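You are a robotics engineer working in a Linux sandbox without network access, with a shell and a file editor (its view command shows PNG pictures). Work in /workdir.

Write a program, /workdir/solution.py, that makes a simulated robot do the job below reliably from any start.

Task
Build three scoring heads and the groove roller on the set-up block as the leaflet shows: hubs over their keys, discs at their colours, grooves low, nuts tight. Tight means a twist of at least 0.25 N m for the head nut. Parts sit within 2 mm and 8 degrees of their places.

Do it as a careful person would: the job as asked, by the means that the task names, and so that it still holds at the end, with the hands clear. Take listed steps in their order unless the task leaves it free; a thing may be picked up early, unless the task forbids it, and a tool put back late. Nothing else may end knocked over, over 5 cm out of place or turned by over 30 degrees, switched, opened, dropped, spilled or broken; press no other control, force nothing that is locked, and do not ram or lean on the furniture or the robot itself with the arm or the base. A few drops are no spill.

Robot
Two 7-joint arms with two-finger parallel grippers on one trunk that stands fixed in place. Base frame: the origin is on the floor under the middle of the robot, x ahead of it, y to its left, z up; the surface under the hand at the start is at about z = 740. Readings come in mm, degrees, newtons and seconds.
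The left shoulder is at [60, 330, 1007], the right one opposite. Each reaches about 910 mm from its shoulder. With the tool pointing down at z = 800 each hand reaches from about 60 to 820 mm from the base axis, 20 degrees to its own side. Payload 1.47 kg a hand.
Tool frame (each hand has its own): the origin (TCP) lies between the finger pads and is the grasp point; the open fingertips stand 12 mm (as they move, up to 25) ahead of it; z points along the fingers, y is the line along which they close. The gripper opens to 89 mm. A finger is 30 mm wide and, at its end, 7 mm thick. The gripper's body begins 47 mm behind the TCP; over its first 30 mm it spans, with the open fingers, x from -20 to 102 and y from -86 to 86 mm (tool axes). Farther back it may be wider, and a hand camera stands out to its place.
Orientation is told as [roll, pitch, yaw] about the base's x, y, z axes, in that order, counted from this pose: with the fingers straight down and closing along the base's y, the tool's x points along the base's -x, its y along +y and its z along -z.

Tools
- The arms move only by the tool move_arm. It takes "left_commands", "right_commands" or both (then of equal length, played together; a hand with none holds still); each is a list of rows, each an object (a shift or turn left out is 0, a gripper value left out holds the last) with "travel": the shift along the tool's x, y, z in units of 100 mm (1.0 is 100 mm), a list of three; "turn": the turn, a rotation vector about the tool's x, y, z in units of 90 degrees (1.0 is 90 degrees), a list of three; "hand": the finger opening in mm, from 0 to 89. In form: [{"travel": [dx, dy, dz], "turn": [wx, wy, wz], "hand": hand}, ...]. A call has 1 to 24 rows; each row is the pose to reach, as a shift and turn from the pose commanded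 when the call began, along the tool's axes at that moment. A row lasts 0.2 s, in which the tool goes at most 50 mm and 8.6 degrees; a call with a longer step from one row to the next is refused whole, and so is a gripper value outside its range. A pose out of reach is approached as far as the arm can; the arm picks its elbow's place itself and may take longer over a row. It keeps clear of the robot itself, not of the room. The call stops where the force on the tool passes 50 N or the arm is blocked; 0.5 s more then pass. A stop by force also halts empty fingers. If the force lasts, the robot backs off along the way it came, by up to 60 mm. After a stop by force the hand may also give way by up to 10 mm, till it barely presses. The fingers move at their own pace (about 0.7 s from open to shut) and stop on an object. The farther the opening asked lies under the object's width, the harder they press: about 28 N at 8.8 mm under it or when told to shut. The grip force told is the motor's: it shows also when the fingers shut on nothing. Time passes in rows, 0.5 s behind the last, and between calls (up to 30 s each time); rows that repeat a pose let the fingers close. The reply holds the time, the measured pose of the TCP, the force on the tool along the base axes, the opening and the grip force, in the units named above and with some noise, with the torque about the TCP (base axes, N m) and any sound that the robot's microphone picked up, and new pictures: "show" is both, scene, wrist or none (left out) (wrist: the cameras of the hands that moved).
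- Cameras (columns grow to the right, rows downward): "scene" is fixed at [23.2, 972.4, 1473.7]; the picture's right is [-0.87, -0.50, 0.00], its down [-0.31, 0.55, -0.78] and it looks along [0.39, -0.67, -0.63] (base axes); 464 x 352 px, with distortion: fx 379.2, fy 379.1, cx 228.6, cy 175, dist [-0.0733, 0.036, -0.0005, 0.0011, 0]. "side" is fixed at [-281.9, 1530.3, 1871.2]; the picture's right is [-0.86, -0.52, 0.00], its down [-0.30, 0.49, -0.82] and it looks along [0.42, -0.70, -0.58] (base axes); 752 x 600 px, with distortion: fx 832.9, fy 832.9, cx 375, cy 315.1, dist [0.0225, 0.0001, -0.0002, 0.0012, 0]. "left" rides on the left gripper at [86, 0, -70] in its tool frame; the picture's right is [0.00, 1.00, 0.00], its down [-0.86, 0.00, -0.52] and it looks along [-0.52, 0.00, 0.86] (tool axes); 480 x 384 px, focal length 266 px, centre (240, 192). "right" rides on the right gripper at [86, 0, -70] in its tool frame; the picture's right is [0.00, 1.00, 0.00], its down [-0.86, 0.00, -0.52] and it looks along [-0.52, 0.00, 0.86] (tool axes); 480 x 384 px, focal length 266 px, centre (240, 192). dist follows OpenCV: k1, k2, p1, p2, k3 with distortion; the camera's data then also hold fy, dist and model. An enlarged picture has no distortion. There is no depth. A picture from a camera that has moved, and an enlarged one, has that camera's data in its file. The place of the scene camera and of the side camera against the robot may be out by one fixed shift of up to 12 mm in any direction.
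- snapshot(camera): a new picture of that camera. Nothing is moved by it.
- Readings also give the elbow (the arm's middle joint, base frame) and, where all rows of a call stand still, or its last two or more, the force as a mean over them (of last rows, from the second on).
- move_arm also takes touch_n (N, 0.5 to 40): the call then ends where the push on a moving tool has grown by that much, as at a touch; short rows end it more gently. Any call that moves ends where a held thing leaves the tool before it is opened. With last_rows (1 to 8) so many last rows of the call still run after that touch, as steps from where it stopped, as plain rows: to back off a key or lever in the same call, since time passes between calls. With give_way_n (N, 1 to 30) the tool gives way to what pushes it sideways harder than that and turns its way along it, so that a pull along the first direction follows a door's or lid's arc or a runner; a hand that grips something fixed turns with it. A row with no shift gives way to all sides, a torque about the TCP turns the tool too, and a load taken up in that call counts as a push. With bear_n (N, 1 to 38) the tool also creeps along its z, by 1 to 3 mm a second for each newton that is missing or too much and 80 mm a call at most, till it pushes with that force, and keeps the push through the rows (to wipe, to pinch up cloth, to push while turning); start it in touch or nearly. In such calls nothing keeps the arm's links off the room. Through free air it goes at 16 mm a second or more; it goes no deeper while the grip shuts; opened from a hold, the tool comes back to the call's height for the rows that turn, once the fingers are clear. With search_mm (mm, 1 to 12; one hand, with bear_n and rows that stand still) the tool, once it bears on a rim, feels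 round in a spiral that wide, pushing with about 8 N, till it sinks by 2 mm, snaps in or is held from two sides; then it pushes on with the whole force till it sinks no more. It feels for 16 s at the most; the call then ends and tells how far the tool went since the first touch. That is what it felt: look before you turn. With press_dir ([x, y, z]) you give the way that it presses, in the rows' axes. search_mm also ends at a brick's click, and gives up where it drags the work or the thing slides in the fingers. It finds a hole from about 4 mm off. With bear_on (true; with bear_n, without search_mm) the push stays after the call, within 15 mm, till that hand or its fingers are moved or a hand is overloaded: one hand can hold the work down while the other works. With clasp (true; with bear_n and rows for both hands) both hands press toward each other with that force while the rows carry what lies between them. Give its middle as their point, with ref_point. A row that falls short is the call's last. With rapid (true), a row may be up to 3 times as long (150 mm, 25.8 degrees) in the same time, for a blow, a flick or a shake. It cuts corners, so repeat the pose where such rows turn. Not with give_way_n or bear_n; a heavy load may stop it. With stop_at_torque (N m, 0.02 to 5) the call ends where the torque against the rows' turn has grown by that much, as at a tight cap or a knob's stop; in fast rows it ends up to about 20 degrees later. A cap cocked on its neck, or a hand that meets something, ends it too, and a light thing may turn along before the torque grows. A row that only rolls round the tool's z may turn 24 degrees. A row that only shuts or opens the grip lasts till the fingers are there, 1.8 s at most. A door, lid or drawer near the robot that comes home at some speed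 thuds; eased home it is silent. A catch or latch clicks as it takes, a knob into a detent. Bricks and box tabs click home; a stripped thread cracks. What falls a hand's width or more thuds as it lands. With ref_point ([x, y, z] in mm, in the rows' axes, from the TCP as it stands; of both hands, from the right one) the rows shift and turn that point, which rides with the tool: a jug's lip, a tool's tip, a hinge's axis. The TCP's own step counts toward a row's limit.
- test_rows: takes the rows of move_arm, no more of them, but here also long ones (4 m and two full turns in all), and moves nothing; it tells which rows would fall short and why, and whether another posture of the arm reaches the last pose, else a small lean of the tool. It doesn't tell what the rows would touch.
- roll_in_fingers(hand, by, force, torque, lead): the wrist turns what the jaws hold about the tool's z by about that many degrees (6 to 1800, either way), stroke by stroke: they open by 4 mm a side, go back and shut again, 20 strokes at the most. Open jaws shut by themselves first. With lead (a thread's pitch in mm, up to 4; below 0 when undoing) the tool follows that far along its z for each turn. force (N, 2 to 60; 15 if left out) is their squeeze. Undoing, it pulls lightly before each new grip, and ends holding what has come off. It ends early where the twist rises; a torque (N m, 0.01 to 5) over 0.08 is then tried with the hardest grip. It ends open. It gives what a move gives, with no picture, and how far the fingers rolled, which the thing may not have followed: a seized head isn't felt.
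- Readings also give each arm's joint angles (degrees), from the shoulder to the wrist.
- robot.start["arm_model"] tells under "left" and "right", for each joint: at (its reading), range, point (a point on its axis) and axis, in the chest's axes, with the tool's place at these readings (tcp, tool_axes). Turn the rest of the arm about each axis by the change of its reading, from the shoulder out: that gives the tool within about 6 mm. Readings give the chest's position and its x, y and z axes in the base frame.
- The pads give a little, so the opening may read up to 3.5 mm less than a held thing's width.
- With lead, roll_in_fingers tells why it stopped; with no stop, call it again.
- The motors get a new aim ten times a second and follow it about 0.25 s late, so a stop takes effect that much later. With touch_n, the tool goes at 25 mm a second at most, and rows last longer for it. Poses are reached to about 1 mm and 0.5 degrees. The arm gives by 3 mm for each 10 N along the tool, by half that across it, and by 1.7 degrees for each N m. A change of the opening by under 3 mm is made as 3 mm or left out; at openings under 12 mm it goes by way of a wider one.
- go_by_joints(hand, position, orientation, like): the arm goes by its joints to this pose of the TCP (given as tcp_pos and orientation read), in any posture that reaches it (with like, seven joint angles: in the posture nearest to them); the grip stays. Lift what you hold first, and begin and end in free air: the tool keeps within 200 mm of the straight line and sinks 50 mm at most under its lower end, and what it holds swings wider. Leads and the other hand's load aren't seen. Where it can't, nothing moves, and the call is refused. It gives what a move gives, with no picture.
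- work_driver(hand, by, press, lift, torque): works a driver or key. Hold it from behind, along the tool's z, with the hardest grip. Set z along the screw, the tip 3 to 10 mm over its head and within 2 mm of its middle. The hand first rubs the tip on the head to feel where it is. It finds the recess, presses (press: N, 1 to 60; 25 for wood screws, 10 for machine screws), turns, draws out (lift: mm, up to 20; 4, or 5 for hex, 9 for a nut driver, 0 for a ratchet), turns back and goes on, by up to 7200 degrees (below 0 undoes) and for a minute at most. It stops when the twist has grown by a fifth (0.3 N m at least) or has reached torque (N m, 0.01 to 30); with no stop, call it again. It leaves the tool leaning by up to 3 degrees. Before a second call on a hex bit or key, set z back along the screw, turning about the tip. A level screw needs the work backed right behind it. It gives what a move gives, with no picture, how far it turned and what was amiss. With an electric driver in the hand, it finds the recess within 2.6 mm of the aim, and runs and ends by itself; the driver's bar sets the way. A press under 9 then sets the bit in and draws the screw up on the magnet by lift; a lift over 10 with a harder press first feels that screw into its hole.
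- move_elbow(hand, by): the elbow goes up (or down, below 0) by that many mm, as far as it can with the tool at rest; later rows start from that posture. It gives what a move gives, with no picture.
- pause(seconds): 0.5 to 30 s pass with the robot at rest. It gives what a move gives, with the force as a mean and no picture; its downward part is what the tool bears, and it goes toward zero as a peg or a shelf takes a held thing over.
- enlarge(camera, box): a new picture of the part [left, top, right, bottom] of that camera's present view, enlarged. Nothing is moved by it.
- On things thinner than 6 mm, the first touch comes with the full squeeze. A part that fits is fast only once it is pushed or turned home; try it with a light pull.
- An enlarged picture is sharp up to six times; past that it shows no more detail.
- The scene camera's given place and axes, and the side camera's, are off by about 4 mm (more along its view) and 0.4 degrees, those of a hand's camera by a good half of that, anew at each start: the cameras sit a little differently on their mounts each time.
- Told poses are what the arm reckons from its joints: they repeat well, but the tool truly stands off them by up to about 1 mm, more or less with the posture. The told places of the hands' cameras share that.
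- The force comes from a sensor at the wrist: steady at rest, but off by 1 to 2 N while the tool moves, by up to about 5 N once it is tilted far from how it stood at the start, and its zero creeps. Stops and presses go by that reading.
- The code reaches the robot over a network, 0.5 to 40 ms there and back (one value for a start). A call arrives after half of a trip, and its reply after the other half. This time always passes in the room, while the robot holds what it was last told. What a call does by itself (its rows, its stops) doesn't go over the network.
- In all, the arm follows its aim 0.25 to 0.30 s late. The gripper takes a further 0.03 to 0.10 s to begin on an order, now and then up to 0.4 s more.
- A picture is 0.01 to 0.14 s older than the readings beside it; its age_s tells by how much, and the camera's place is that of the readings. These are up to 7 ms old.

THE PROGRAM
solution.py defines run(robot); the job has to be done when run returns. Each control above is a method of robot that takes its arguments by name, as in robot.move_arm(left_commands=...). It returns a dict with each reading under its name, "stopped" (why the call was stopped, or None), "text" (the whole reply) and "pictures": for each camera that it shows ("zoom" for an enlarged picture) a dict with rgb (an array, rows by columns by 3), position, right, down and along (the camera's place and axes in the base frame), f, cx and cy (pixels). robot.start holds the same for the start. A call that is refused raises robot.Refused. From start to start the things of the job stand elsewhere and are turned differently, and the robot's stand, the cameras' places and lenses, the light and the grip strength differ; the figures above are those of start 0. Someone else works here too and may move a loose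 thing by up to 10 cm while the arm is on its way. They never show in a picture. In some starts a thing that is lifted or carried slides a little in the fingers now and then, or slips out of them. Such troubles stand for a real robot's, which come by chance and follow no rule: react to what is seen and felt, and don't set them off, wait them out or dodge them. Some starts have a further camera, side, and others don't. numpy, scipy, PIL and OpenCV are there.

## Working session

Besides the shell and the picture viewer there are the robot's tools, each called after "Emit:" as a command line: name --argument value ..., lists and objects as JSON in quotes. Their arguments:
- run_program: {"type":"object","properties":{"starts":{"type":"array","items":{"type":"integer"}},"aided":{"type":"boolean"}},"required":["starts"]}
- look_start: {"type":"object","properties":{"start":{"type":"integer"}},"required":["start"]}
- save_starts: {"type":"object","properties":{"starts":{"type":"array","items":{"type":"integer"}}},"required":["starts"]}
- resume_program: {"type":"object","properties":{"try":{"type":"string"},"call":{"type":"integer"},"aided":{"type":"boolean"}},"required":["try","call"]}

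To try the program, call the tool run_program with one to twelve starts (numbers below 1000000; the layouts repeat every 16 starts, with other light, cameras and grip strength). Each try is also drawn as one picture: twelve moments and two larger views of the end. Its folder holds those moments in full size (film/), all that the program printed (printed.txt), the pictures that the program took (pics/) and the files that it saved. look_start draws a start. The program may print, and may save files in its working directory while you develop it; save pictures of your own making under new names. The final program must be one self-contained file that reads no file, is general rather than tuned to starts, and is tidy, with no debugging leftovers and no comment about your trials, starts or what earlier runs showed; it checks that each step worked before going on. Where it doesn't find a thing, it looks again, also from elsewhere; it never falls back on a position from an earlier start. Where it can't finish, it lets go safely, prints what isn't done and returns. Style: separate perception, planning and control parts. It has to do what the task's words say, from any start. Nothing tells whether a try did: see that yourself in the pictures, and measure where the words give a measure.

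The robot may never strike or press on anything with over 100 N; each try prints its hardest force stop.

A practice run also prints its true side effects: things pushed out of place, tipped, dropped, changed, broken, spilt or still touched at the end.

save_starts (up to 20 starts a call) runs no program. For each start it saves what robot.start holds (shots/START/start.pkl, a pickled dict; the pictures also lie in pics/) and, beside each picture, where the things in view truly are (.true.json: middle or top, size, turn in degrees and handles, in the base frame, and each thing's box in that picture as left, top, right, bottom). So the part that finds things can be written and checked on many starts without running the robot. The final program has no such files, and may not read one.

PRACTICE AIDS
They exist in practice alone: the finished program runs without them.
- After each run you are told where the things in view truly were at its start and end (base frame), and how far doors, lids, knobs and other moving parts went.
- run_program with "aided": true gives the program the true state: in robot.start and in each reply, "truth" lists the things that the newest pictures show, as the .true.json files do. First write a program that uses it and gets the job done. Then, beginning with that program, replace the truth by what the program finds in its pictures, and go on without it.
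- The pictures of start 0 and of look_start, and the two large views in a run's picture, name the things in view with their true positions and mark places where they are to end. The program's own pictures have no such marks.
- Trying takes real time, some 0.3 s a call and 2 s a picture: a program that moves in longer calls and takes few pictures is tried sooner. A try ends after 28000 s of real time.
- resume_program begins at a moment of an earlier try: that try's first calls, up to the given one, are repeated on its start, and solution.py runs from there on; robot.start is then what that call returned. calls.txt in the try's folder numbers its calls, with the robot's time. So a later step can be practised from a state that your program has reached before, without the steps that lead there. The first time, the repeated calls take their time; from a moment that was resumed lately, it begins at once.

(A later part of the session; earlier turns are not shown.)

```bash
cd /workdir; cat src/b_perception.py
```

```text
# ======================================================================================
# Perception
# ======================================================================================

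class Grid:
    """A level raster over the bench: rows run along x, columns along y."""

    def __init__(self, low, high, cell):
        self.low, self.cell = np.array(low, float), cell
        self.xy = np.stack(np.meshgrid(*(np.arange(a, b, cell) for a, b in zip(low, high)), indexing="ij"), -1)
        self.shape = self.xy.shape[:2]

    def at_height(self, z):
        return np.dstack([self.xy, np.full(self.shape, z)])

    def brush(self, radius):
        size = 2 * int(radius / self.cell) + 1
        return cv2.getStructuringElement(cv2.MORPH_ELLIPSE, (size, size))

    def read(self, raster, places):
        index = np.round((np.asarray(places)[..., :2] - self.low) / self.cell).astype(int)
        index = np.clip(index, 0, np.array(self.shape) - 1)
        return raster[index[..., 0], index[..., 1]]


class View:
    """A picture with its camera, corrected by the camera's mounting error."""

    def __init__(self, picture, mount, fingers=()):
        self.rgb = picture["rgb"]
        self.focal = picture["f"]
        self.centre = np.array([picture["cx"], picture["cy"]]) - 0.5
        told = Rotation.from_matrix(np.stack([picture["right"], picture["down"], picture["along"]], 1))
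        self.origin = picture["position"] + told.apply(mount[:3])
        self.axes = (told * Rotation.from_rotvec(mount[3:], degrees=True)).as_matrix()
        self._smoothed = {}
        self.clear = np.ones(self.rgb.shape[:2], np.uint8)
        self.clear[:3] = self.clear[-3:] = self.clear[:, :3] = self.clear[:, -3:] = 0
        for corners in fingers:
            cv2.fillConvexPoly(self.clear, cv2.convexHull(self.project(corners).astype(np.int32)), 0)

    def project(self, points):
        local = (points - self.origin) @ self.axes
        return self.centre + self.focal * local[..., :2] / np.maximum(local[..., 2:], 1)

    def along_sight(self, point, z):
        """The place at height z that shows where the point does."""
        return self.origin + (point - self.origin) * (z - self.origin[2]) / (point[..., 2:] - self.origin[2])

    def pixel_size(self, point):
        return np.linalg.norm(point - self.origin) / self.focal

    def smoothed(self, sigma):
        """The blurred picture, with its dark tones spread."""
        if sigma not in self._smoothed:
            self._smoothed[sigma] = cv2.GaussianBlur(16 * np.sqrt(self.rgb.astype(np.float32)), (0, 0), sigma)
        return self._smoothed[sigma]

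    def sample(self, image, points, interpolation=cv2.INTER_LINEAR):
        """The image's values where a list or raster of points shows."""
        pixels = self.project(points).astype(np.float32)
        if pixels.ndim == 2:
            return cv2.remap(image, pixels[None], None, interpolation)[0]
        return cv2.remap(image, pixels, None, interpolation)

    def colours(self, points):
        return self.sample(self.rgb, points).astype(np.float32)

    def sees(self, points):
        return self.sample(self.clear, points, cv2.INTER_NEAREST) > 0


@dataclass
class Fit:
    """A shape laid over a picture: its top's middle, its axis, and the share of its edges found."""

    top: np.ndarray
    axis: np.ndarray
    quality: float


def hidden(shape, points, eye):
    """Which points the shape itself hides from the eye, both given in the shape's frame."""
    steps = np.r_[-1 if shape.matt else 0.25, 0.5, 1, np.arange(1.5, 90, 1.5)]
    rays = points[:, None] + unit(eye - points)[:, None] * steps[:, None]
    radius, height = np.hypot(rays[..., 0], rays[..., 1]), rays[..., 2]
    inside = [(height > low) & (height < high) & (radius > inner + 0.05) & (radius < outer - 0.05)
              for low, high, inner, outer in shape.solids]
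    return np.any(inside, axis=(0, 2))


def outline(shape, view, top, axis, count=90):
    """Points on the shape's visible edges (from its top), their tangents and their weights."""
    frame = frame_about(axis)
    angles = np.linspace(0, 360, count, endpoint=False)
    points = np.concatenate([radius * heading(angles) + height * UP for radius, height, _ in shape.edges])
    tangents = np.tile(heading(angles + 90), (len(shape.edges), 1))
    weights = np.repeat([weight for _, _, weight in shape.edges], count)
    shown = ~hidden(shape, points, (view.origin - top) @ frame) & view.sees(top + points @ frame.T)
    return points[shown] @ frame.T, tangents[shown] @ frame.T, weights[shown]


def nearest_edges(view, points, tangents, reach):
    """Looks across each outline point for an edge: its pixel, its normal and its strength."""
    pixels = view.project(points)
    along = unit(view.project(points + 0.1 * tangents) - pixels)
    normals = along[:, ::-1] * [1, -1]
    steps = np.arange(-reach - 1.5, reach + 1.6, 0.5)
    lines = [(pixels + shift * along)[:, None] + normals[:, None] * steps[:, None] for shift in (-3, -1, 1, 3)]
    profile = np.mean([cv2.remap(view.smoothed(1.2), line.astype(np.float32), None, cv2.INTER_LINEAR,
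                                 borderMode=cv2.BORDER_REPLICATE) for line in lines], axis=0)
    slope = np.linalg.norm(profile[:, 4:] - profile[:, :-4], axis=2) / 2
    before, here, after, steps = slope[:, :-2], slope[:, 1:-1], slope[:, 2:], steps[3:-3]
    merit = ((here >= after) & (here > before)) * here / (here + 4) * np.exp(-0.5 * (steps / reach) ** 2)
    best = np.arange(len(points)), merit.argmax(1)
    before, here, after = before[best], here[best], after[best]
    offset = steps[best[1]] + 0.5 * np.clip(0.5 * (before - after) / np.minimum(before - 2 * here + after, -1e-6), -1, 1)
    return pixels + normals * offset[:, None], normals, (merit[best] > 0) * here ** 2 / (here ** 2 + 4)


def slide_onto_edges(shape, view, top, axis, span):
    """Shifts the shape across its axis, by up to span, to where its outline meets most edges."""
    points, tangents, weights = outline(shape, view, top, axis, 48)
    if len(points) < 10:
        return top
    along = unit(view.project(top + points + 0.1 * tangents) - view.project(top + points))[..., None]
    while span > 0.7:
        step = span / 8
        sigma = round(max(1.2, 0.7 * step / view.pixel_size(top)), 1)
        offsets = np.linspace(-span, span, 17)
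        shifts = np.stack(np.meshgrid(offsets, offsets), -1).reshape(-1, 2) @ frame_about(axis).T[:2]
        du, dv = (view.sample(cv2.Sobel(view.smoothed(sigma), cv2.CV_32F, *order) * sigma / 8,
                              top + points + shifts[:, None]) for order in ((1, 0), (0, 1)))
        across = np.linalg.norm(du * along[:, 1] - dv * along[:, 0], axis=2)
        lengthwise = np.linalg.norm(du * along[:, 0] + dv * along[:, 1], axis=2)
        edge = np.maximum(across - lengthwise, 0)
        top = top + shifts[((edge / (edge + 5)) @ weights).argmax()]
        span = 1.5 * step
    return top


def fit_shape(shape, view, top, axis=UP, span=6, freedom=3):
    """Fits a shape near the given place. Freedom 2 shifts it across its axis, 3 also along it, 5 also tilts it."""
    top = slide_onto_edges(shape, view, np.array(top, float), axis, span)
    pixel = view.pixel_size(top)
    for reach in (1.2, 0.9, 0.6, 0.4, 0.4, 0.4):
        reach = max(reach, 2 * pixel)
        points, tangents, weights = outline(shape, view, top, axis)
        if len(points) < 30:
            return Fit(top, axis, 0.0)
        found, normals, strength = nearest_edges(view, top + points, tangents, reach / pixel)
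        frame = frame_about(axis).T
        motions = [*frame, np.cross(frame[0], points) / 25, np.cross(frame[1], points) / 25][:freedom]
        start, *moved = (((view.project(top + points + 0.01 * motion) - found) * normals).sum(1) * pixel
                         for motion in [0, *motions])
        jacobian = (np.array(moved) - start).T / 0.01
        change = np.zeros(5)
        for _ in range(8):
            miss = start + jacobian @ change[:freedom]
            trusted = jacobian.T * weights * strength / (1 + (4 * miss / reach) ** 2)
            change[:freedom] = np.linalg.solve(trusted @ jacobian + 1e-3 * np.eye(freedom), -trusted @ start)
        top = top + change[:3] @ frame
        axis = Rotation.from_rotvec(change[3:] @ frame[:2] / 25).apply(axis)
    return Fit(top, axis, float(np.average(strength * (np.abs(miss) < max(0.2, pixel)), weights=weights)))


def fit_leaning(shape, view, top, axis, span):
    """Fits a shape with the given axis, or with another if the picture speaks clearly for that."""
    as_expected = fit_shape(shape, view, top, axis, span)
    free = fit_shape(shape, view, as_expected.top, axis, span=0, freedom=5)
    margin = -0.05 if shape is SLEEVE else 0.06
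    return free if free.quality > as_expected.quality + margin else as_expected


def fit_held(shape, view, top, axis, hinge):
    """Fits a shape that may have slid between the pads, or swung about the line along which they close."""
    as_expected = fit_leaning(shape, view, top, axis, 3)
    pivot = top - axis * min(shape.grip_depth, shape.height) / 2
    turns = Rotation.from_rotvec(np.outer(np.arange(-30, 31, 6), hinge), degrees=True)
    fits = [fit_shape(shape, view, pivot + turn.apply(top - pivot) + rise * axis, turn.apply(axis), 10, freedom=5)
            for turn in turns for rise in (-6, 0, 6)]
    plausible = [fit for fit in fits if abs((fit.top - top) @ hinge) < 3 and abs((fit.axis - axis) @ hinge) < 0.1]
    best = max(plausible, key=lambda fit: fit.quality, default=as_expected)
    return best if best.quality > as_expected.quality + 0.06 else as_expected


def colourfulness(rgb):
    """How yellow, red and blue the colours are, each from 0 to 1."""
    red, green, blue = np.moveaxis(rgb, -1, 0)
    leads = {"yellow": np.minimum(red, 1.15 * green) - blue - 2 * np.abs(red - 1.15 * green),
             "red": red - np.maximum(green, blue) - 2 * np.maximum(green - blue, 0),
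             "blue": blue - np.maximum(red, green) + 0.5 * np.minimum(green - red, blue - green)}
    return {name: np.clip(lead / (rgb.max(-1) + 20), 0, 1) for name, lead in leads.items()}


def peaks(score, grid, count, spacing):
    """The highest local maxima of a raster, as (value, place)."""
    size = int(spacing / grid.cell) | 1
    tops = (score >= cv2.dilate(score, np.ones((size, size), np.uint8))) & (score > 0)
    values, places = score[tops], grid.xy[tops]
    return [(values[i], places[i]) for i in np.argsort(-values)[:count]]


def find_labels(view):
    """Finds the row of three coloured labels on the block: (score, {colour: place}), best first."""
    grid = Grid((250, -600), (1000, 800), 2)
    plane = grid.at_height(NOMINAL_BENCH_Z + BLOCK_HEIGHT)
    bars = {}
    for name, amount in colourfulness(view.colours(plane)).items():
        mean = cv2.blur(amount, (25, 5))
        beside = np.max([np.roll(mean, shift, 0) for shift in (-9, 9, -18, -27)], axis=0)
        bars[name] = peaks(mean - 2 * beside, grid, 6, 50)
    rows = []
    for trio in itertools.product(*bars.values()):
        places = np.array(sorted((place for _, place in trio), key=lambda place: place[1]))
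        steps = np.diff(places, axis=0)
        if np.abs(np.linalg.norm(steps, axis=1) - LABEL_SPACING).max() < 14 and abs(steps[0, 0] - steps[1, 0]) < 10:
            rows.append((min(value for value, _ in trio), {name: place for name, (_, place) in zip(bars, trio)}))
    return sorted(rows, key=lambda row: -row[0])


def edge_directions(view, plane):
    """The picture's edges laid on a plane: their doubled angle as a complex number, zero where there is none."""
    image = cv2.GaussianBlur(view.sample(view.smoothed(0.6), plane), (0, 0), 0.7)
    dx, dy = (cv2.Sobel(image, cv2.CV_32F, *order) / 8 for order in ((0, 1), (1, 0)))
    return ((dx + 1j * dy) ** 2).sum(2) * view.sees(plane) / ((dx * dx + dy * dy).sum(2) + 30)


def match_outline(edges, offsets, tangents, weights):
    """For each cell, how well the edges follow an outline laid around it; offsets are in cells."""
    half = int(np.abs(offsets).max()) + 4
    stamp = np.zeros((2 * half + 1, 2 * half + 1), complex)
    np.add.at(stamp, tuple(np.round(offsets[:, :2] + half).astype(int).T),
              -weights * np.exp(2j * np.radians(direction_of(tangents))) / weights.sum())
    return sum(cv2.filter2D(np.float32(part(edges)), -1, cv2.GaussianBlur(np.float32(part(stamp)), (0, 0), 0.9),
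                            borderType=cv2.BORDER_CONSTANT) for part in (np.real, np.imag))


def circle_scores(shape, view, grid, top_z):
    """For each cell, how well the picture's edges match the upright shape standing there."""
    circle = heading(np.arange(0, 360, 2))
    scores = [match_outline(edge_directions(view, grid.at_height(top_z + height)), circle * radius / grid.cell,
                            np.cross(UP, circle), np.ones(len(circle))) for radius, height, _ in shape.edges]
    return np.average(scores, axis=0, weights=[weight for _, _, weight in shape.edges]).astype(np.float32)


def likely_places(view, grid, bench_z, kinds):
    """Where a wide picture may show upright parts of these kinds: their tops, likeliest first."""
    found = []
    for shape, top_z in {(kind.shape, kind.laid_out_top(bench_z)) for kind in kinds}:
        found += [(score, np.r_[place, top_z]) for score, place in peaks(circle_scores(shape, view, grid, top_z), grid, 14, 30)]
    return [top for score, top in sorted(found, key=lambda item: -item[0]) if score > 0.36]


def axis_choices(greatest_lean, step=8):
    """Directions spread evenly around the upright."""
    return [np.cos(np.radians(lean)) * UP + np.sin(np.radians(lean)) * heading(azimuth)
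            for lean in range(0, greatest_lean + 1, step)
            for azimuth in np.linspace(0, 360, int(360 * np.sin(np.radians(lean)) / step) + 1, endpoint=False)]


def likely_poses(shape, view, place, span, floors):
    """Ways in which a shape may lie around a place, resting at one of the floors' heights; likeliest first."""
    grid = Grid(place[:2] - span - 50, place[:2] + span + 50, 1.2)
    edges = edge_directions(view, grid.at_height(place[2]))
    allowed = apart(grid.xy, place) < span
    guesses = []
    for axis, floor in itertools.product(axis_choices(48 if shape.thin else 120), floors):
        top = view.along_sight(place, floor - shape.rims(axis)[:, 2].min())
        points, tangents, weights = outline(shape, view, top, axis, 72)
        if axis @ unit(view.origin - top) < 0.3 or len(points) < 50:
            continue
        here, ahead = (view.along_sight(top + points + shift, place[2]) for shift in (0, tangents))
        score = match_outline(edges, (here - place) / grid.cell, ahead - here, weights) * allowed
        guesses += [Fit(view.along_sight(np.r_[spot, place[2]], top[2]), axis, value * (1 - lean_of(axis) / 600))
                    for value, spot in peaks(score, grid, 6, 20)]
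    return sorted(guesses, key=lambda guess: -guess.quality)


def face_colour(view, top, axis=UP):
    """The colour of the disc whose middle this is, or None if there is no disc."""
    face = top + 26 * heading(np.arange(0, 360, 10)) @ frame_about(axis).T
    amounts = {name: np.percentile(amount, 30) for name, amount in colourfulness(view.colours(face)).items()}
    name = max(amounts, key=amounts.get)
    return name if amounts[name] > 0.12 else None


def shows(kind, view, fit, least_quality):
    """Whether a fit has found a part of this kind."""
    return fit.quality > least_quality and (not kind.shape.thin or face_colour(view, fit.top, fit.axis) == kind.colour)


def identify(view, place, supports):
    """Which upright part an enlarged picture shows near a place: (kind, fit), or None."""
    colour = face_colour(view, view.along_sight(place, max(supports)))
    best = None
    for kind in KINDS.values():
        if kind.colour == colour:
            tops = np.array(supports) + kind.shape.height
            fit = fit_shape(kind.shape, view, view.along_sight(place, tops.max() if kind.raised else tops.min()), span=12)
            if fit.quality > (best[1].quality if best else 0.52) and np.abs(tops - fit.top[2]).min() < 9:
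                best = kind, fit
    return best


def keyway_direction(view, fit):
    """The way a hub's keyway points, from the notch in its rim and the black mark on its flange.

    Returns the direction as a vector, and how clearly it beats any other.
    """
    frame = frame_about(fit.axis)
    directions = heading(np.arange(360))
    darkness = np.zeros(360)
    for radii, height, half_width, weight in (((13.5, 14.1, 14.7), 0, 15, 1), ((20, 22, 24), -18, 5, 1.5)):
        points = np.concatenate([radius * directions + height * UP for radius in radii])
        shown = ~hidden(HUB, points, (view.origin - fit.top) @ frame) & view.sees(fit.top + points @ frame.T)
        brightness = np.log(view.colours(fit.top + points @ frame.T).sum(1) + 30).reshape(len(radii), 360)
        shown = minimum_filter1d(shown.reshape(len(radii), 360), 2 * half_width + 11, mode="wrap")
        inside = uniform_filter1d(brightness, 2 * half_width + 1, mode="wrap")
        beside = [np.roll(uniform_filter1d(brightness, 5, mode="wrap"), side * (half_width + 3), 1) for side in (-1, 1)]
        darkness += weight * ((np.minimum(*beside) - inside) * shown).mean(0)
    best = darkness.argmax()
    offsets = wrap(np.arange(360) - best)
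    crest = np.maximum(darkness - 0.6 * darkness[best], 1e-9) * (np.abs(offsets) < 12)
    return frame @ heading(best + np.average(offsets, weights=crest)), darkness[best] - darkness[np.abs(offsets) > 25].max()


def solve_mount(sightings, heights):
    """Finds a hand camera's mounting error from fits made with its told place.

    Each sighting is (name of a fixed thing, view, fitted place); heights are the things' true
    heights as far as known. Returns the error (a shift and a turn in the camera's axes), the
    things' places and how far each sighting disagrees.
    """
    names = list(dict.fromkeys(name for name, _, _ in sightings))

    def corrected(mount):
        turn = Rotation.from_rotvec(mount[3:], degrees=True)
        return np.array([view.origin + view.axes @ (mount[:3] + turn.apply((top - view.origin) @ view.axes))
                         for _, view, top in sightings])

    def misses(unknowns):
        miss = corrected(unknowns[:6]) - unknowns[6:].reshape(-1, 3)[[names.index(name) for name, _, _ in sightings]]
        rays = unit(np.array([top - view.origin for _, view, top in sightings]))
        return miss - 0.7 * rays * (miss * rays).sum(1, keepdims=True)

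    def surprises(unknowns):
        off_height = [unknowns[8 + 3 * names.index(name)] - z for name, z in heights.items()]
        return np.r_[misses(unknowns).ravel() / 0.25, np.array(off_height) / 0.1, unknowns[:6] / np.repeat([2.5, 0.25], 3)]

    rough = {name: top for name, _, top in sightings}
    solution = least_squares(surprises, np.r_[np.zeros(6), np.ravel([rough[name] for name in names])], loss="soft_l1").x
    return solution[:6], dict(zip(names, solution[6:].reshape(-1, 3))), np.linalg.norm(misses(solution), axis=1)


def tint(rgb):
    """Colour without brightness."""
    logs = np.log(rgb + 8)
    return logs - logs.mean(-1, keepdims=True)


def bare_bench(view, grid, bench_z, bench_colour):
    """The cells where the picture shows the bench's own top."""
    plane = grid.at_height(bench_z)
    rgb = view.sample(cv2.GaussianBlur(view.rgb, (0, 0), 1), plane).astype(np.float32)
    alike = np.linalg.norm(tint(rgb) - tint(bench_colour), axis=-1) < 0.45 * np.linalg.norm(tint(bench_colour))
    return view.sees(plane) & alike & (rgb.sum(-1) > 0.5 * bench_colour.sum())
```

```bash
cd /workdir; cat src/c_planning.py
```

```text
# ======================================================================================
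# Planning
# ======================================================================================

@dataclass(eq=False)
class Part:
    """A part as last seen."""

    kind: Kind
    top: np.ndarray
    axis: np.ndarray = field(default_factory=UP.copy)
    keyway: float = None    # of a hub: the direction of its keyway, were it stood upright
    on_boss: bool = False

    def lowest_z(self):
        return self.top[2] + self.kind.shape.rims(self.axis)[:, 2].min()

    def bulk(self):
        """The top and the radius of an upright cylinder around it."""
        rims = self.top + self.kind.shape.rims(self.axis)
        middle = self.top - self.axis * self.kind.shape.height / 2
        return np.r_[middle[:2], rims[:, 2].max()], apart(rims, middle).max()


@dataclass(eq=False)
class Peg:
    """A peg of the block with the parts fitted on it so far."""

    name: str
    top: np.ndarray
    length: float
    fitted: list = field(default_factory=list)
    tight: bool = False

    def takes_next(self, kind):
        return not any(part.kind is kind for part in self.fitted[-1:])

    def entry_z(self):
        """The height at which the next part meets the peg, or the hub or sleeve that sits on it."""
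        return self.fitted[0].top[2] if self.fitted else self.top[2]

    def seat(self, shape):
        """Where the top of the next part comes to lie."""
        below = self.fitted[0].kind.shape.shoulder if self.fitted else 0
        below += sum(part.kind.shape.height for part in self.fitted[1:])
        return self.top + (below + shape.height - self.length) * UP

    def has_caught(self, part):
        """Whether a part lies over this peg, home or not."""
        return apart(part.top, self.top) < 6 and lean_of(part.axis) < 20

    def is_home(self, part):
        seat = self.seat(part.kind.shape)
        return apart(part.top, seat) < 2.5 and abs(part.top[2] - seat[2]) < 1.8 and lean_of(part.axis) < 3


class Bench:
    """What is known of the workplace, and how high it is built up at each spot."""

    CLUTTER_HEIGHT = 25
    LEAFLET_SLOPE = 2.5
    LEAFLET_HEIGHT = 280

    def __init__(self):
        self.grid = Grid((100, -900), (1200, 1000), 3)
        self.z = NOMINAL_BENCH_Z
        self.middle = None      # the middle one of the short pegs
        self.front = 180.0      # the direction in which the block's labels and keys face
        self.pegs = {}
        self.parts = []
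        self.bosses = []
        self.lost = []          # parts that are no longer where they were last seen
        self.bare = np.zeros(self.grid.shape, bool)

    def beside_block(self, behind, left, height=0):
        """A place counted from the foot of the middle peg."""
        return np.r_[self.middle[:2], self.z + height] - behind * heading(self.front) - left * heading(self.front + 90)

    def block_offsets(self, places):
        """How far places are behind and left of the middle peg."""
        offsets = np.asarray(places)[..., :2] - self.middle[:2]
        return -offsets @ heading(self.front)[:2], -offsets @ heading(self.front + 90)[:2]

    def on_block(self, places, margin=0):
        behind, left = self.block_offsets(places)
        return (np.abs(behind - 41) < 93 + margin) & (np.abs(left) < 135 + margin)

    def supports(self, place):
        """The heights at which a part may rest flat at a place."""
        return self.z + np.array([BLOCK_HEIGHT] if self.on_block(place) else [0, BOSS_HEIGHT])

    def leaflets(self):
        """The cells beyond the block where no bench shows: leaflets on their stands, and the wall."""
        covered = ~self.bare & (self.block_offsets(self.grid.xy)[0] > 131)
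        return cv2.morphologyEx(covered.astype(np.uint8), cv2.MORPH_OPEN, np.ones((31, 31), np.uint8)) > 0

    def standing(self, without=()):
        """The top and radius of each peg and part, but for the pegs and parts given."""
        pegs = [peg for peg in self.pegs.values() if peg not in without]
        parts = [part for part in self.parts if part not in without] + [part for peg in pegs for part in peg.fitted]
        return [(peg.top, PEG.radius) for peg in pegs] + [part.bulk() for part in parts]

    def free_spots(self, room):
        """The cells with this much bare bench all around."""
        free = self.bare & ~self.on_block(self.grid.xy)
        for top, radius in self.standing():
            free &= apart(self.grid.xy, top) > radius + 10
        free = cv2.medianBlur(free.astype(np.uint8), 3)
        return self.grid.xy[cv2.distanceTransform(free, cv2.DIST_L2, 5) * self.grid.cell > room]

    def heights(self, without=(), clutter=True, margin=6):
        """The height map, with a margin around everything."""
        if self.middle is None:
            return np.full(self.grid.shape, self.z + 100, np.float32)
        depth = np.cumsum(self.leaflets(), axis=0) * self.grid.cell
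        heights = self.z + np.minimum(self.LEAFLET_SLOPE * depth, self.LEAFLET_HEIGHT)
        if clutter:
            heights = np.maximum(heights, self.z + self.CLUTTER_HEIGHT * ~self.bare)
        heights[self.on_block(self.grid.xy)] = self.z + BLOCK_HEIGHT
        for top, radius in self.standing(without) + [(top, BOSS_RADIUS) for top in self.bosses]:
            under = apart(self.grid.xy, top) < radius
            heights[under] = np.maximum(heights[under], top[2])
        return cv2.dilate(heights.astype(np.float32), self.grid.brush(margin))

    def harm(self, radius):
        """How bad each spot is for a part of this radius to fall on: flat ground is best, other parts are worst."""
        block = self.on_block(self.grid.xy)
        taken = np.any([apart(self.grid.xy, top) < size for top, size in self.standing()], axis=0)
        off_bench, off_block, near_things = (cv2.dilate(mask.astype(np.float32), self.grid.brush(radius + 6))
                                             for mask in (block | ~self.bare, ~block, taken))
        return cv2.blur(1 + 3 * off_bench * off_block + 12 * near_things, (7, 7))


class ArmModel:
    """The kinematics of one arm, with its elbow straight up."""

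    WRIST_TO_TCP = 247

    def __init__(self, start, side):
        model = start["arm_model"][side]
        chest, axes = np.array(start["chest position"]), np.array(start["chest axes"])
        self.sign = 1 if side == "left" else -1
        self.known_joints = np.array(model["at"])
        self.points = chest + np.array(model["point"]) @ axes
        self.axes = unit(np.array(model["axis"]) @ axes)
        self.tcp = chest + np.array(model["tcp"]) @ axes
        self.tool = (np.array(model["tool_axes"]) @ axes).T
        self.shoulder = self.points[0]

    def bearing(self, place):
        return direction_of(np.asarray(place)[..., :2] - self.shoulder[:2])

    def middle_yaw(self, place):
        """The yaw at which the wrist joint stands in the middle of its range."""
        return self.bearing(place) + 180 * self.sign

    def forward(self, joints):
        """For rows of joint angles: the TCP, the tool's axes, and each joint's point and axis."""
        turn, shift = np.tile(np.eye(3), (len(joints), 1, 1)), np.zeros((len(joints), 3))
        points, axes = [], []
        for point, axis, angle in zip(self.points, self.axes, np.radians(joints - self.known_joints).T):
            points.append(turn @ point + shift)
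            axes.append(turn @ axis)
            turn = turn @ Rotation.from_rotvec(angle[:, None] * axis).as_matrix()
            shift = points[-1] - turn @ point
        return turn @ self.tcp + shift, turn @ self.tool, np.stack(points, 1), np.stack(axes, 1)

    def solve(self, poses):
        """The joint angles for rows of poses, and by how much each pose is missed."""
        goal = tool_axes(poses)
        wrist = poses[:, :3] - self.WRIST_TO_TCP * goal[:, :, 2]
        joints = np.tile([0, 30, 0, 100, 0, 50, 0.0], (len(poses), 1))
        joints[:, 0] = -self.sign * self.bearing(wrist)
        joints[:, 6] = self.sign * (poses[:, 5] - self.middle_yaw(wrist))
        for _ in range(18):
            tcp, tool, points, axes = self.forward(joints)
            twist = Rotation.from_matrix(goal @ tool.transpose(0, 2, 1)).as_rotvec()
            miss = np.hstack([poses[:, :3] - tcp, 300 * twist])
            jacobian = np.concatenate([np.cross(axes, tcp[:, None] - points), 300 * axes], 2)
            jacobian[:, 2] = 0
            normal = jacobian @ jacobian.transpose(0, 2, 1) + 30 * np.eye(7)
            step = np.linalg.solve(normal, jacobian @ miss[..., None])[..., 0]
            joints += np.degrees(step * np.minimum(1, 0.3 / (np.abs(step).max(1, keepdims=True) + 1e-9)))
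            joints[:, 3] = np.clip(joints[:, 3], 30, 178)
        return joints, np.linalg.norm(miss, axis=1)

    def strain(self, poses, limit=1.0):
        """How near each pose takes the arm to its limits: 0 at ease, infinite past them."""
        joints, miss = self.solve(poses.reshape(-1, 6))
        nearness = np.stack([(50 - joints[:, 3]) / 17, (joints[:, 3] - 135) / 20, (30 - joints[:, 5]) / 20,
                             (joints[:, 5] - 95) / 10, (np.abs(joints[:, 6]) - 155) / 14])
        strain = (np.maximum(nearness, 0) ** 2).sum(0)
        return np.where((miss < 1) & (nearness.max(0) < limit), strain, np.inf).reshape(poses.shape[:-1])


def box_points(xs, ys, zs):
    return np.stack(np.meshgrid(xs, ys, zs), -1).reshape(-1, 3)


def gripper_points(opening):
    """Points on the outside of the gripper, in the tool frame."""
    tips, roots = np.moveaxis(finger_corners(opening), 1, 0)
    fingers = np.linspace(tips, roots, 6).reshape(-1, 3)
    knuckles = box_points([-20, 0, 20], np.linspace(-1, 1, 9) * (42 + opening / 2), [-47, -77])
    camera = box_points(np.linspace(40, 102, 4), np.linspace(-45, 45, 5), [-47, -90])
    wrist = np.concatenate([55 * heading(np.arange(0, 360, 30)) + z * UP for z in (-110, -180, -250)])
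    return np.concatenate([fingers, fingers * [0, 1, 1], knuckles, camera, wrist])


def placed(poses, points):
    """Where points of the tool frame are at each pose: [..., point, xyz]."""
    return poses[..., None, :3] + points @ np.swapaxes(tool_axes(poses.reshape(-1, 6)), 1, 2).reshape(*poses.shape[:-1], 3, 3)


def headroom(grid, heights, poses, points):
    """For each pose, the least height of the points over the height map."""
    places = placed(poses, points)
    return (places[..., 2] - grid.read(heights, places)).min(-1)


def pose_with(point_in_tool, place, angles):
    """The poses with these [roll, pitch, yaw] that put a point of the tool frame at a place."""
    poses = np.concatenate([np.zeros(angles.shape), angles], -1).astype(float)
    axes = tool_axes(poses.reshape(-1, 6)).reshape(*poses.shape[:-1], 3, 3)
    poses[..., :3] = place - (axes @ np.asarray(point_in_tool)[..., None])[..., 0]
    return poses


def raised(poses, by):
    return poses + np.r_[0, 0, by, 0, 0, 0]


def angle_choices(arm, place, pitches):
    """The [roll, pitch, yaw] to choose from at a place: [pitch, yaw, angle]."""
    return np.stack(np.broadcast_arrays(0.0, np.array(pitches)[:, None], yaw_choices(arm, place)), -1)


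@dataclass
class Hold:
    """How a part lies in a hand: its top, axis and keyway in the tool frame."""

    part: Part
    top: np.ndarray
    axis: np.ndarray
    keyway: np.ndarray = None

    def poses(self, top, yaws, axis=UP):
        """The poses that hold the part with its top at a place; the yaws are those it would have upright."""
        x, y, z = FINGERS_DOWN @ self.axis
        upright = np.stack(np.broadcast_arrays(np.degrees(np.arctan2(y, z)), -np.degrees(np.arcsin(x)), yaws), -1)
        turned = Rotation.from_matrix(frame_about(axis)) * Rotation.from_euler("xyz", upright, degrees=True)
        return pose_with(self.top, top, upright + wrap(turned.as_euler("xyz", degrees=True) - upright))

    def grasps(self, yaws):
        """The poses that take the part where it is, with the fingertips no lower than what it rests on."""
        part = self.part
        poses = self.poses(part.top, yaws, part.axis)
        if not part.on_boss:
            tips = placed(poses, finger_corners(part.kind.shape.grip_width)[:, 0].reshape(-1, 3))
            poses[..., 2] += np.maximum(part.lowest_z() - 0.7 - tips[..., 2].min(-1), 0)
        return poses

    def keyway_at_yaw_zero(self):
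        return direction_of(tool_axes(self.poses(self.part.top, 0.0)) @ self.keyway)

    def points(self):
        """Points on the part's outside, in the tool frame."""
        rims = self.part.kind.shape.rims(self.axis)
        return self.top + np.concatenate([rims, (rims + np.outer(rims @ self.axis, self.axis)) / 2])


def intended_hold(part, pitch):
    """The hold with the tool pitched so far; the further it is, the nearer the pads' lower corners are to the axis."""
    shape = part.kind.shape
    axis = tool_axes([0, 0, 0, 0, pitch, 0]).T @ UP
    crossing = np.clip(-0.35 * pitch, -11, 11)
    corner_drop = (PAD_HALF_WIDTH - abs(crossing)) * abs(axis[0])
    return Hold(part, [crossing, 0, tip_reach(shape.grip_width)] + (shape.grip_depth - corner_drop) * axis, axis)


def stance_costs(arm, bench, heights, shape, poses, lift):
    """What it costs to stand at each pose with the fingers open around a shape, coming down from so far above."""
    points = gripper_points(shape.approach_opening)
    room = headroom(bench.grid, heights, poses, points[points[:, 2] < -10])
    tips = placed(poses, points[points[:, 2] >= -10])
    on_clutter = (tips[..., 2] < bench.z + 10) & ~bench.grid.read(bench.bare, tips)
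    cost = np.maximum(15 - room, 0) / 5 + 12 * on_clutter.mean(-1) + np.abs(poses[:, 3]) / 3
    possible = (room > 0) & (tips[..., 2] > bench.grid.read(heights, tips) - 1).all(-1) & (np.abs(poses[:, 3]) < 25)
    cost[~possible] = np.inf
    if possible.any():
        cost[possible] += arm.strain(np.stack([poses[possible], raised(poses[possible], lift)])).max(0)
    return cost


def yaw_choices(arm, place):
    return arm.middle_yaw(place) + np.arange(-175, 176, 5)


@dataclass
class Carry:
    """A way to take a part from where it is to a goal."""

    cost: float
    hold: Hold
    pick_yaw: float
    goal: np.ndarray
    goal_yaw: float


def plan_carry(arm, bench, part, goals, pitches, peg=None):
    """The best way to take the part to one of the goals (tops, the preferred ones first), or None."""
    heights = bench.heights((part,), clutter=False, margin=3)
    shape, pick_yaws = part.kind.shape, yaw_choices(arm, part.top)
    holds = [intended_hold(part, pitch) for pitch in pitches]
    picks = [stance_costs(arm, bench, heights, shape, hold.grasps(pick_yaws), 60) + abs(pitch) / 8
             for hold, pitch in zip(holds, pitches)]
    best = None
    for hold, pick in sorted(zip(holds, picks), key=lambda choice: choice[1].min()):
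        for rank, goal in enumerate(goals):
            if pick.min() + rank / 4 >= (best.cost if best else np.inf):
                break
            goal_yaws = yaw_choices(arm, goal)
            lift = peg.entry_z() + shape.height + 10 - goal[2] if peg else 40
            turns = goal_yaws - pick_yaws[:, None]
            release = raised(hold.poses(goal, goal_yaws), (lift - 12 if peg else 4) * shape.thin)
            cost = pick[:, None] + stance_costs(arm, bench, heights, shape, release, lift) + np.abs(turns) / 90 + rank / 4
            if peg and shape is HUB:
                cost[np.abs(wrap(part.keyway + turns - bench.front)) > 2.51] = np.inf
            if peg:
                wanted = arm.bearing(goal) + (115 if shape is NUT else 25)
                cost += np.abs(goal_yaws - wanted) / (5 if shape is NUT else 60)
            i, j = np.unravel_index(cost.argmin(), cost.shape)
            if cost[i, j] < (best.cost if best else np.inf):
                best = Carry(cost[i, j], hold, pick_yaws[i], goal, goal_yaws[j])
    return best


def plan_set_down_spots(bench, part, towards, arm):
    """Free places on the bench, within easy reach of an arm, on the part's way towards a place: its tops there."""
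    spots = bench.free_spots(part.kind.shape.radius + 22)
    spots = spots[(np.abs(apart(spots, arm.shoulder) - 490) < 180) & (bench.block_offsets(spots)[0] < 110)]
    chosen = []
    for spot in spots[np.argsort(apart(spots, part.top) + apart(spots, towards))]:
        if len(chosen) < 12 and all(apart(spot, other) > 45 for other in chosen):
            chosen.append(np.r_[spot, bench.z + part.kind.shape.height])
    return chosen


def plan_view(arm, bench, place, distance, yaw, slant=28):
    """A pose from which the hand camera sees a place, with about this yaw.

    The slant is the angle between the line of sight and the fingers.
    """
    sight = CAMERA_PLACE + distance * np.array([-np.sin(np.radians(slant)), 0, np.cos(np.radians(slant))])
    poses = pose_with(sight, place, angle_choices(arm, place, [-30, -20, -10, 0, 15]))
    cost = arm.strain(poses) + np.abs(poses[..., 4]) / 15 + np.abs(poses[..., 5] - yaw) / 30
    cost[headroom(bench.grid, bench.heights(), poses, gripper_points(FULL_OPENING)) < 15] = np.inf
    if np.isinf(cost.min()):
        raise Setback("no pose to look from")
    return poses.reshape(-1, 6)[cost.argmin()]


def plan_search(bench, near):
    """Where to look for a part, and with what turn of the wrist: around a place, then all over the bench."""
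    near = np.r_[near[:2], bench.z]
    around = [near + 120 * heading(angle) for angle in range(0, 360, 60)]
    all_over = [bench.beside_block(behind, left) for behind in range(-150, 340, 120) for left in range(-540, 450, 120)
                if behind < 120 or left < -150]
    all_over.sort(key=lambda spot: apart(spot, near))
    return [(spot + 12 * UP, turn) for spots, turns in (([near], (-150, -60, 30, 120)), (around, (-150, -30, 90)), (all_over, (-150, 0)))
            for turn in turns for spot in spots]


def between(start, goal, step=45.0, turn=8.0):
    """Evenly spaced poses that lead from start to goal."""
    change = goal - start
    count = max(np.linalg.norm(change[:3]) / step, np.linalg.norm(change[3:]) / turn, 1)
    return start + change * np.linspace(0, 1, int(np.ceil(count)) + 1)[1:, None]


def plan_route(arm, bench, start, goal, points, clearance, lowest=0):
    """Corner poses from start to goal: up, across no higher than needed, and down."""
    heights = np.maximum(bench.heights(), lowest)
    middle = (start + goal) / 2
    inward = np.r_[-heading(arm.bearing(middle)), 0, 0, 0]
    sideways = np.r_[heading(arm.bearing(middle) + 90), 0, 0, 0]
    detours = [[middle + back * inward + side * sideways] for back in (0, 80, 180, -80) for side in (0, -100, 100)]
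    for back, level in itertools.product((80, 180), (1, 0)):
        drawn_back = [end + back * np.r_[-heading(arm.bearing(end)), 0, 0, 0] for end in (start, goal)]
        detours.append([pose * [1, 1, 1, 1, level, 1] for pose in drawn_back])
    routes = []
    for detour in detours:
        corners = np.array([start, *detour, goal])
        path = np.concatenate([between(a, b, 10, 4) for a, b in zip(corners, corners[1:])])
        floor = (path[:, 2] - headroom(bench.grid, heights, path, points)).max() + clearance
        corners[:, 2] = np.maximum(corners[:, 2], floor)
        corners = np.array([start, *corners, goal])
        effort = np.linalg.norm(np.diff(corners[:, :3], axis=0) * [1, 1, 3], axis=1).sum()
        routes.append((effort + 20 * len(detour), corners))
    for _, corners in sorted(routes, key=lambda route: route[0]):
        path = np.concatenate([between(a, b) for a, b in zip(corners, corners[1:])])
        within_reach = np.isfinite(arm.strain(path, limit=1.4))
        if within_reach[within_reach.argmax():].all():
            return corners[1:]
    raise Setback("no way there")


def least_harmful_path(arm, bench, radius, start, goal):
    """The level corners from start to goal between which a part that slipped would come to least harm."""
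    lattice = Grid(np.minimum(start, goal) - 100, np.maximum(start, goal) + 100, 20).xy.reshape(-1, 2)
    reach = max(apart(start, arm.shoulder), apart(goal, arm.shoulder), 600)
    nodes = np.vstack([start, goal, lattice[apart(lattice, arm.shoulder) < reach]])
    lengths = apart(nodes[:, None], nodes)
    costs = np.zeros(lengths.shape)
    i, j = np.nonzero(lengths < 75)
    costs[i, j] = bench.grid.read(bench.harm(radius), np.linspace(nodes[i], nodes[j], 9)).mean(0) * lengths[i, j] + 4
    onward = dijkstra(costs, indices=1, return_predecessors=True)[1]
    order = [0]
    while onward[order[-1]] >= 0:
        order.append(onward[order[-1]])
    return nodes[order]


def plan_low_route(arm, bench, hold, start, goal, clearance=6):
    """Poses that carry a part from start to goal close over the ground, so that it cannot fall far."""
    shape = hold.part.kind.shape
    corners = least_harmful_path(arm, bench, shape.radius, *placed(np.array([start, goal]), hold.top[None])[:, 0, :2])
    along = np.r_[0, np.cumsum(apart(corners[1:], corners[:-1]))]
    shares = np.linspace(0, 1, 2 + int(max(along[-1] / 10, np.linalg.norm(goal[3:] - start[3:]) / 5)))
    tops = np.stack([*(np.interp(shares * along[-1], along, corners[:, k]) for k in (0, 1)), 0 * shares], -1)
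    poses = pose_with(hold.top, tops, start[3:] + np.outer(shares, goal[3:] - start[3:]))
    points = np.vstack([gripper_points(shape.grip_width), hold.points()])
    needed = poses[:, 2] - headroom(bench.grid, bench.heights(), poses, points) + clearance
    steps_away = np.abs(np.subtract.outer(np.arange(len(poses)), np.arange(len(poses))))
    poses[:, 2] = (needed - 20 * np.maximum(steps_away - 1, 0)).max(1)
    within_reach = np.isfinite(arm.strain(poses, limit=1.4))
    if len(corners) < 2 or not within_reach[within_reach.argmax():].all():
        return plan_route(arm, bench, start, goal, points, clearance)
    return np.vstack([poses, goal])
```

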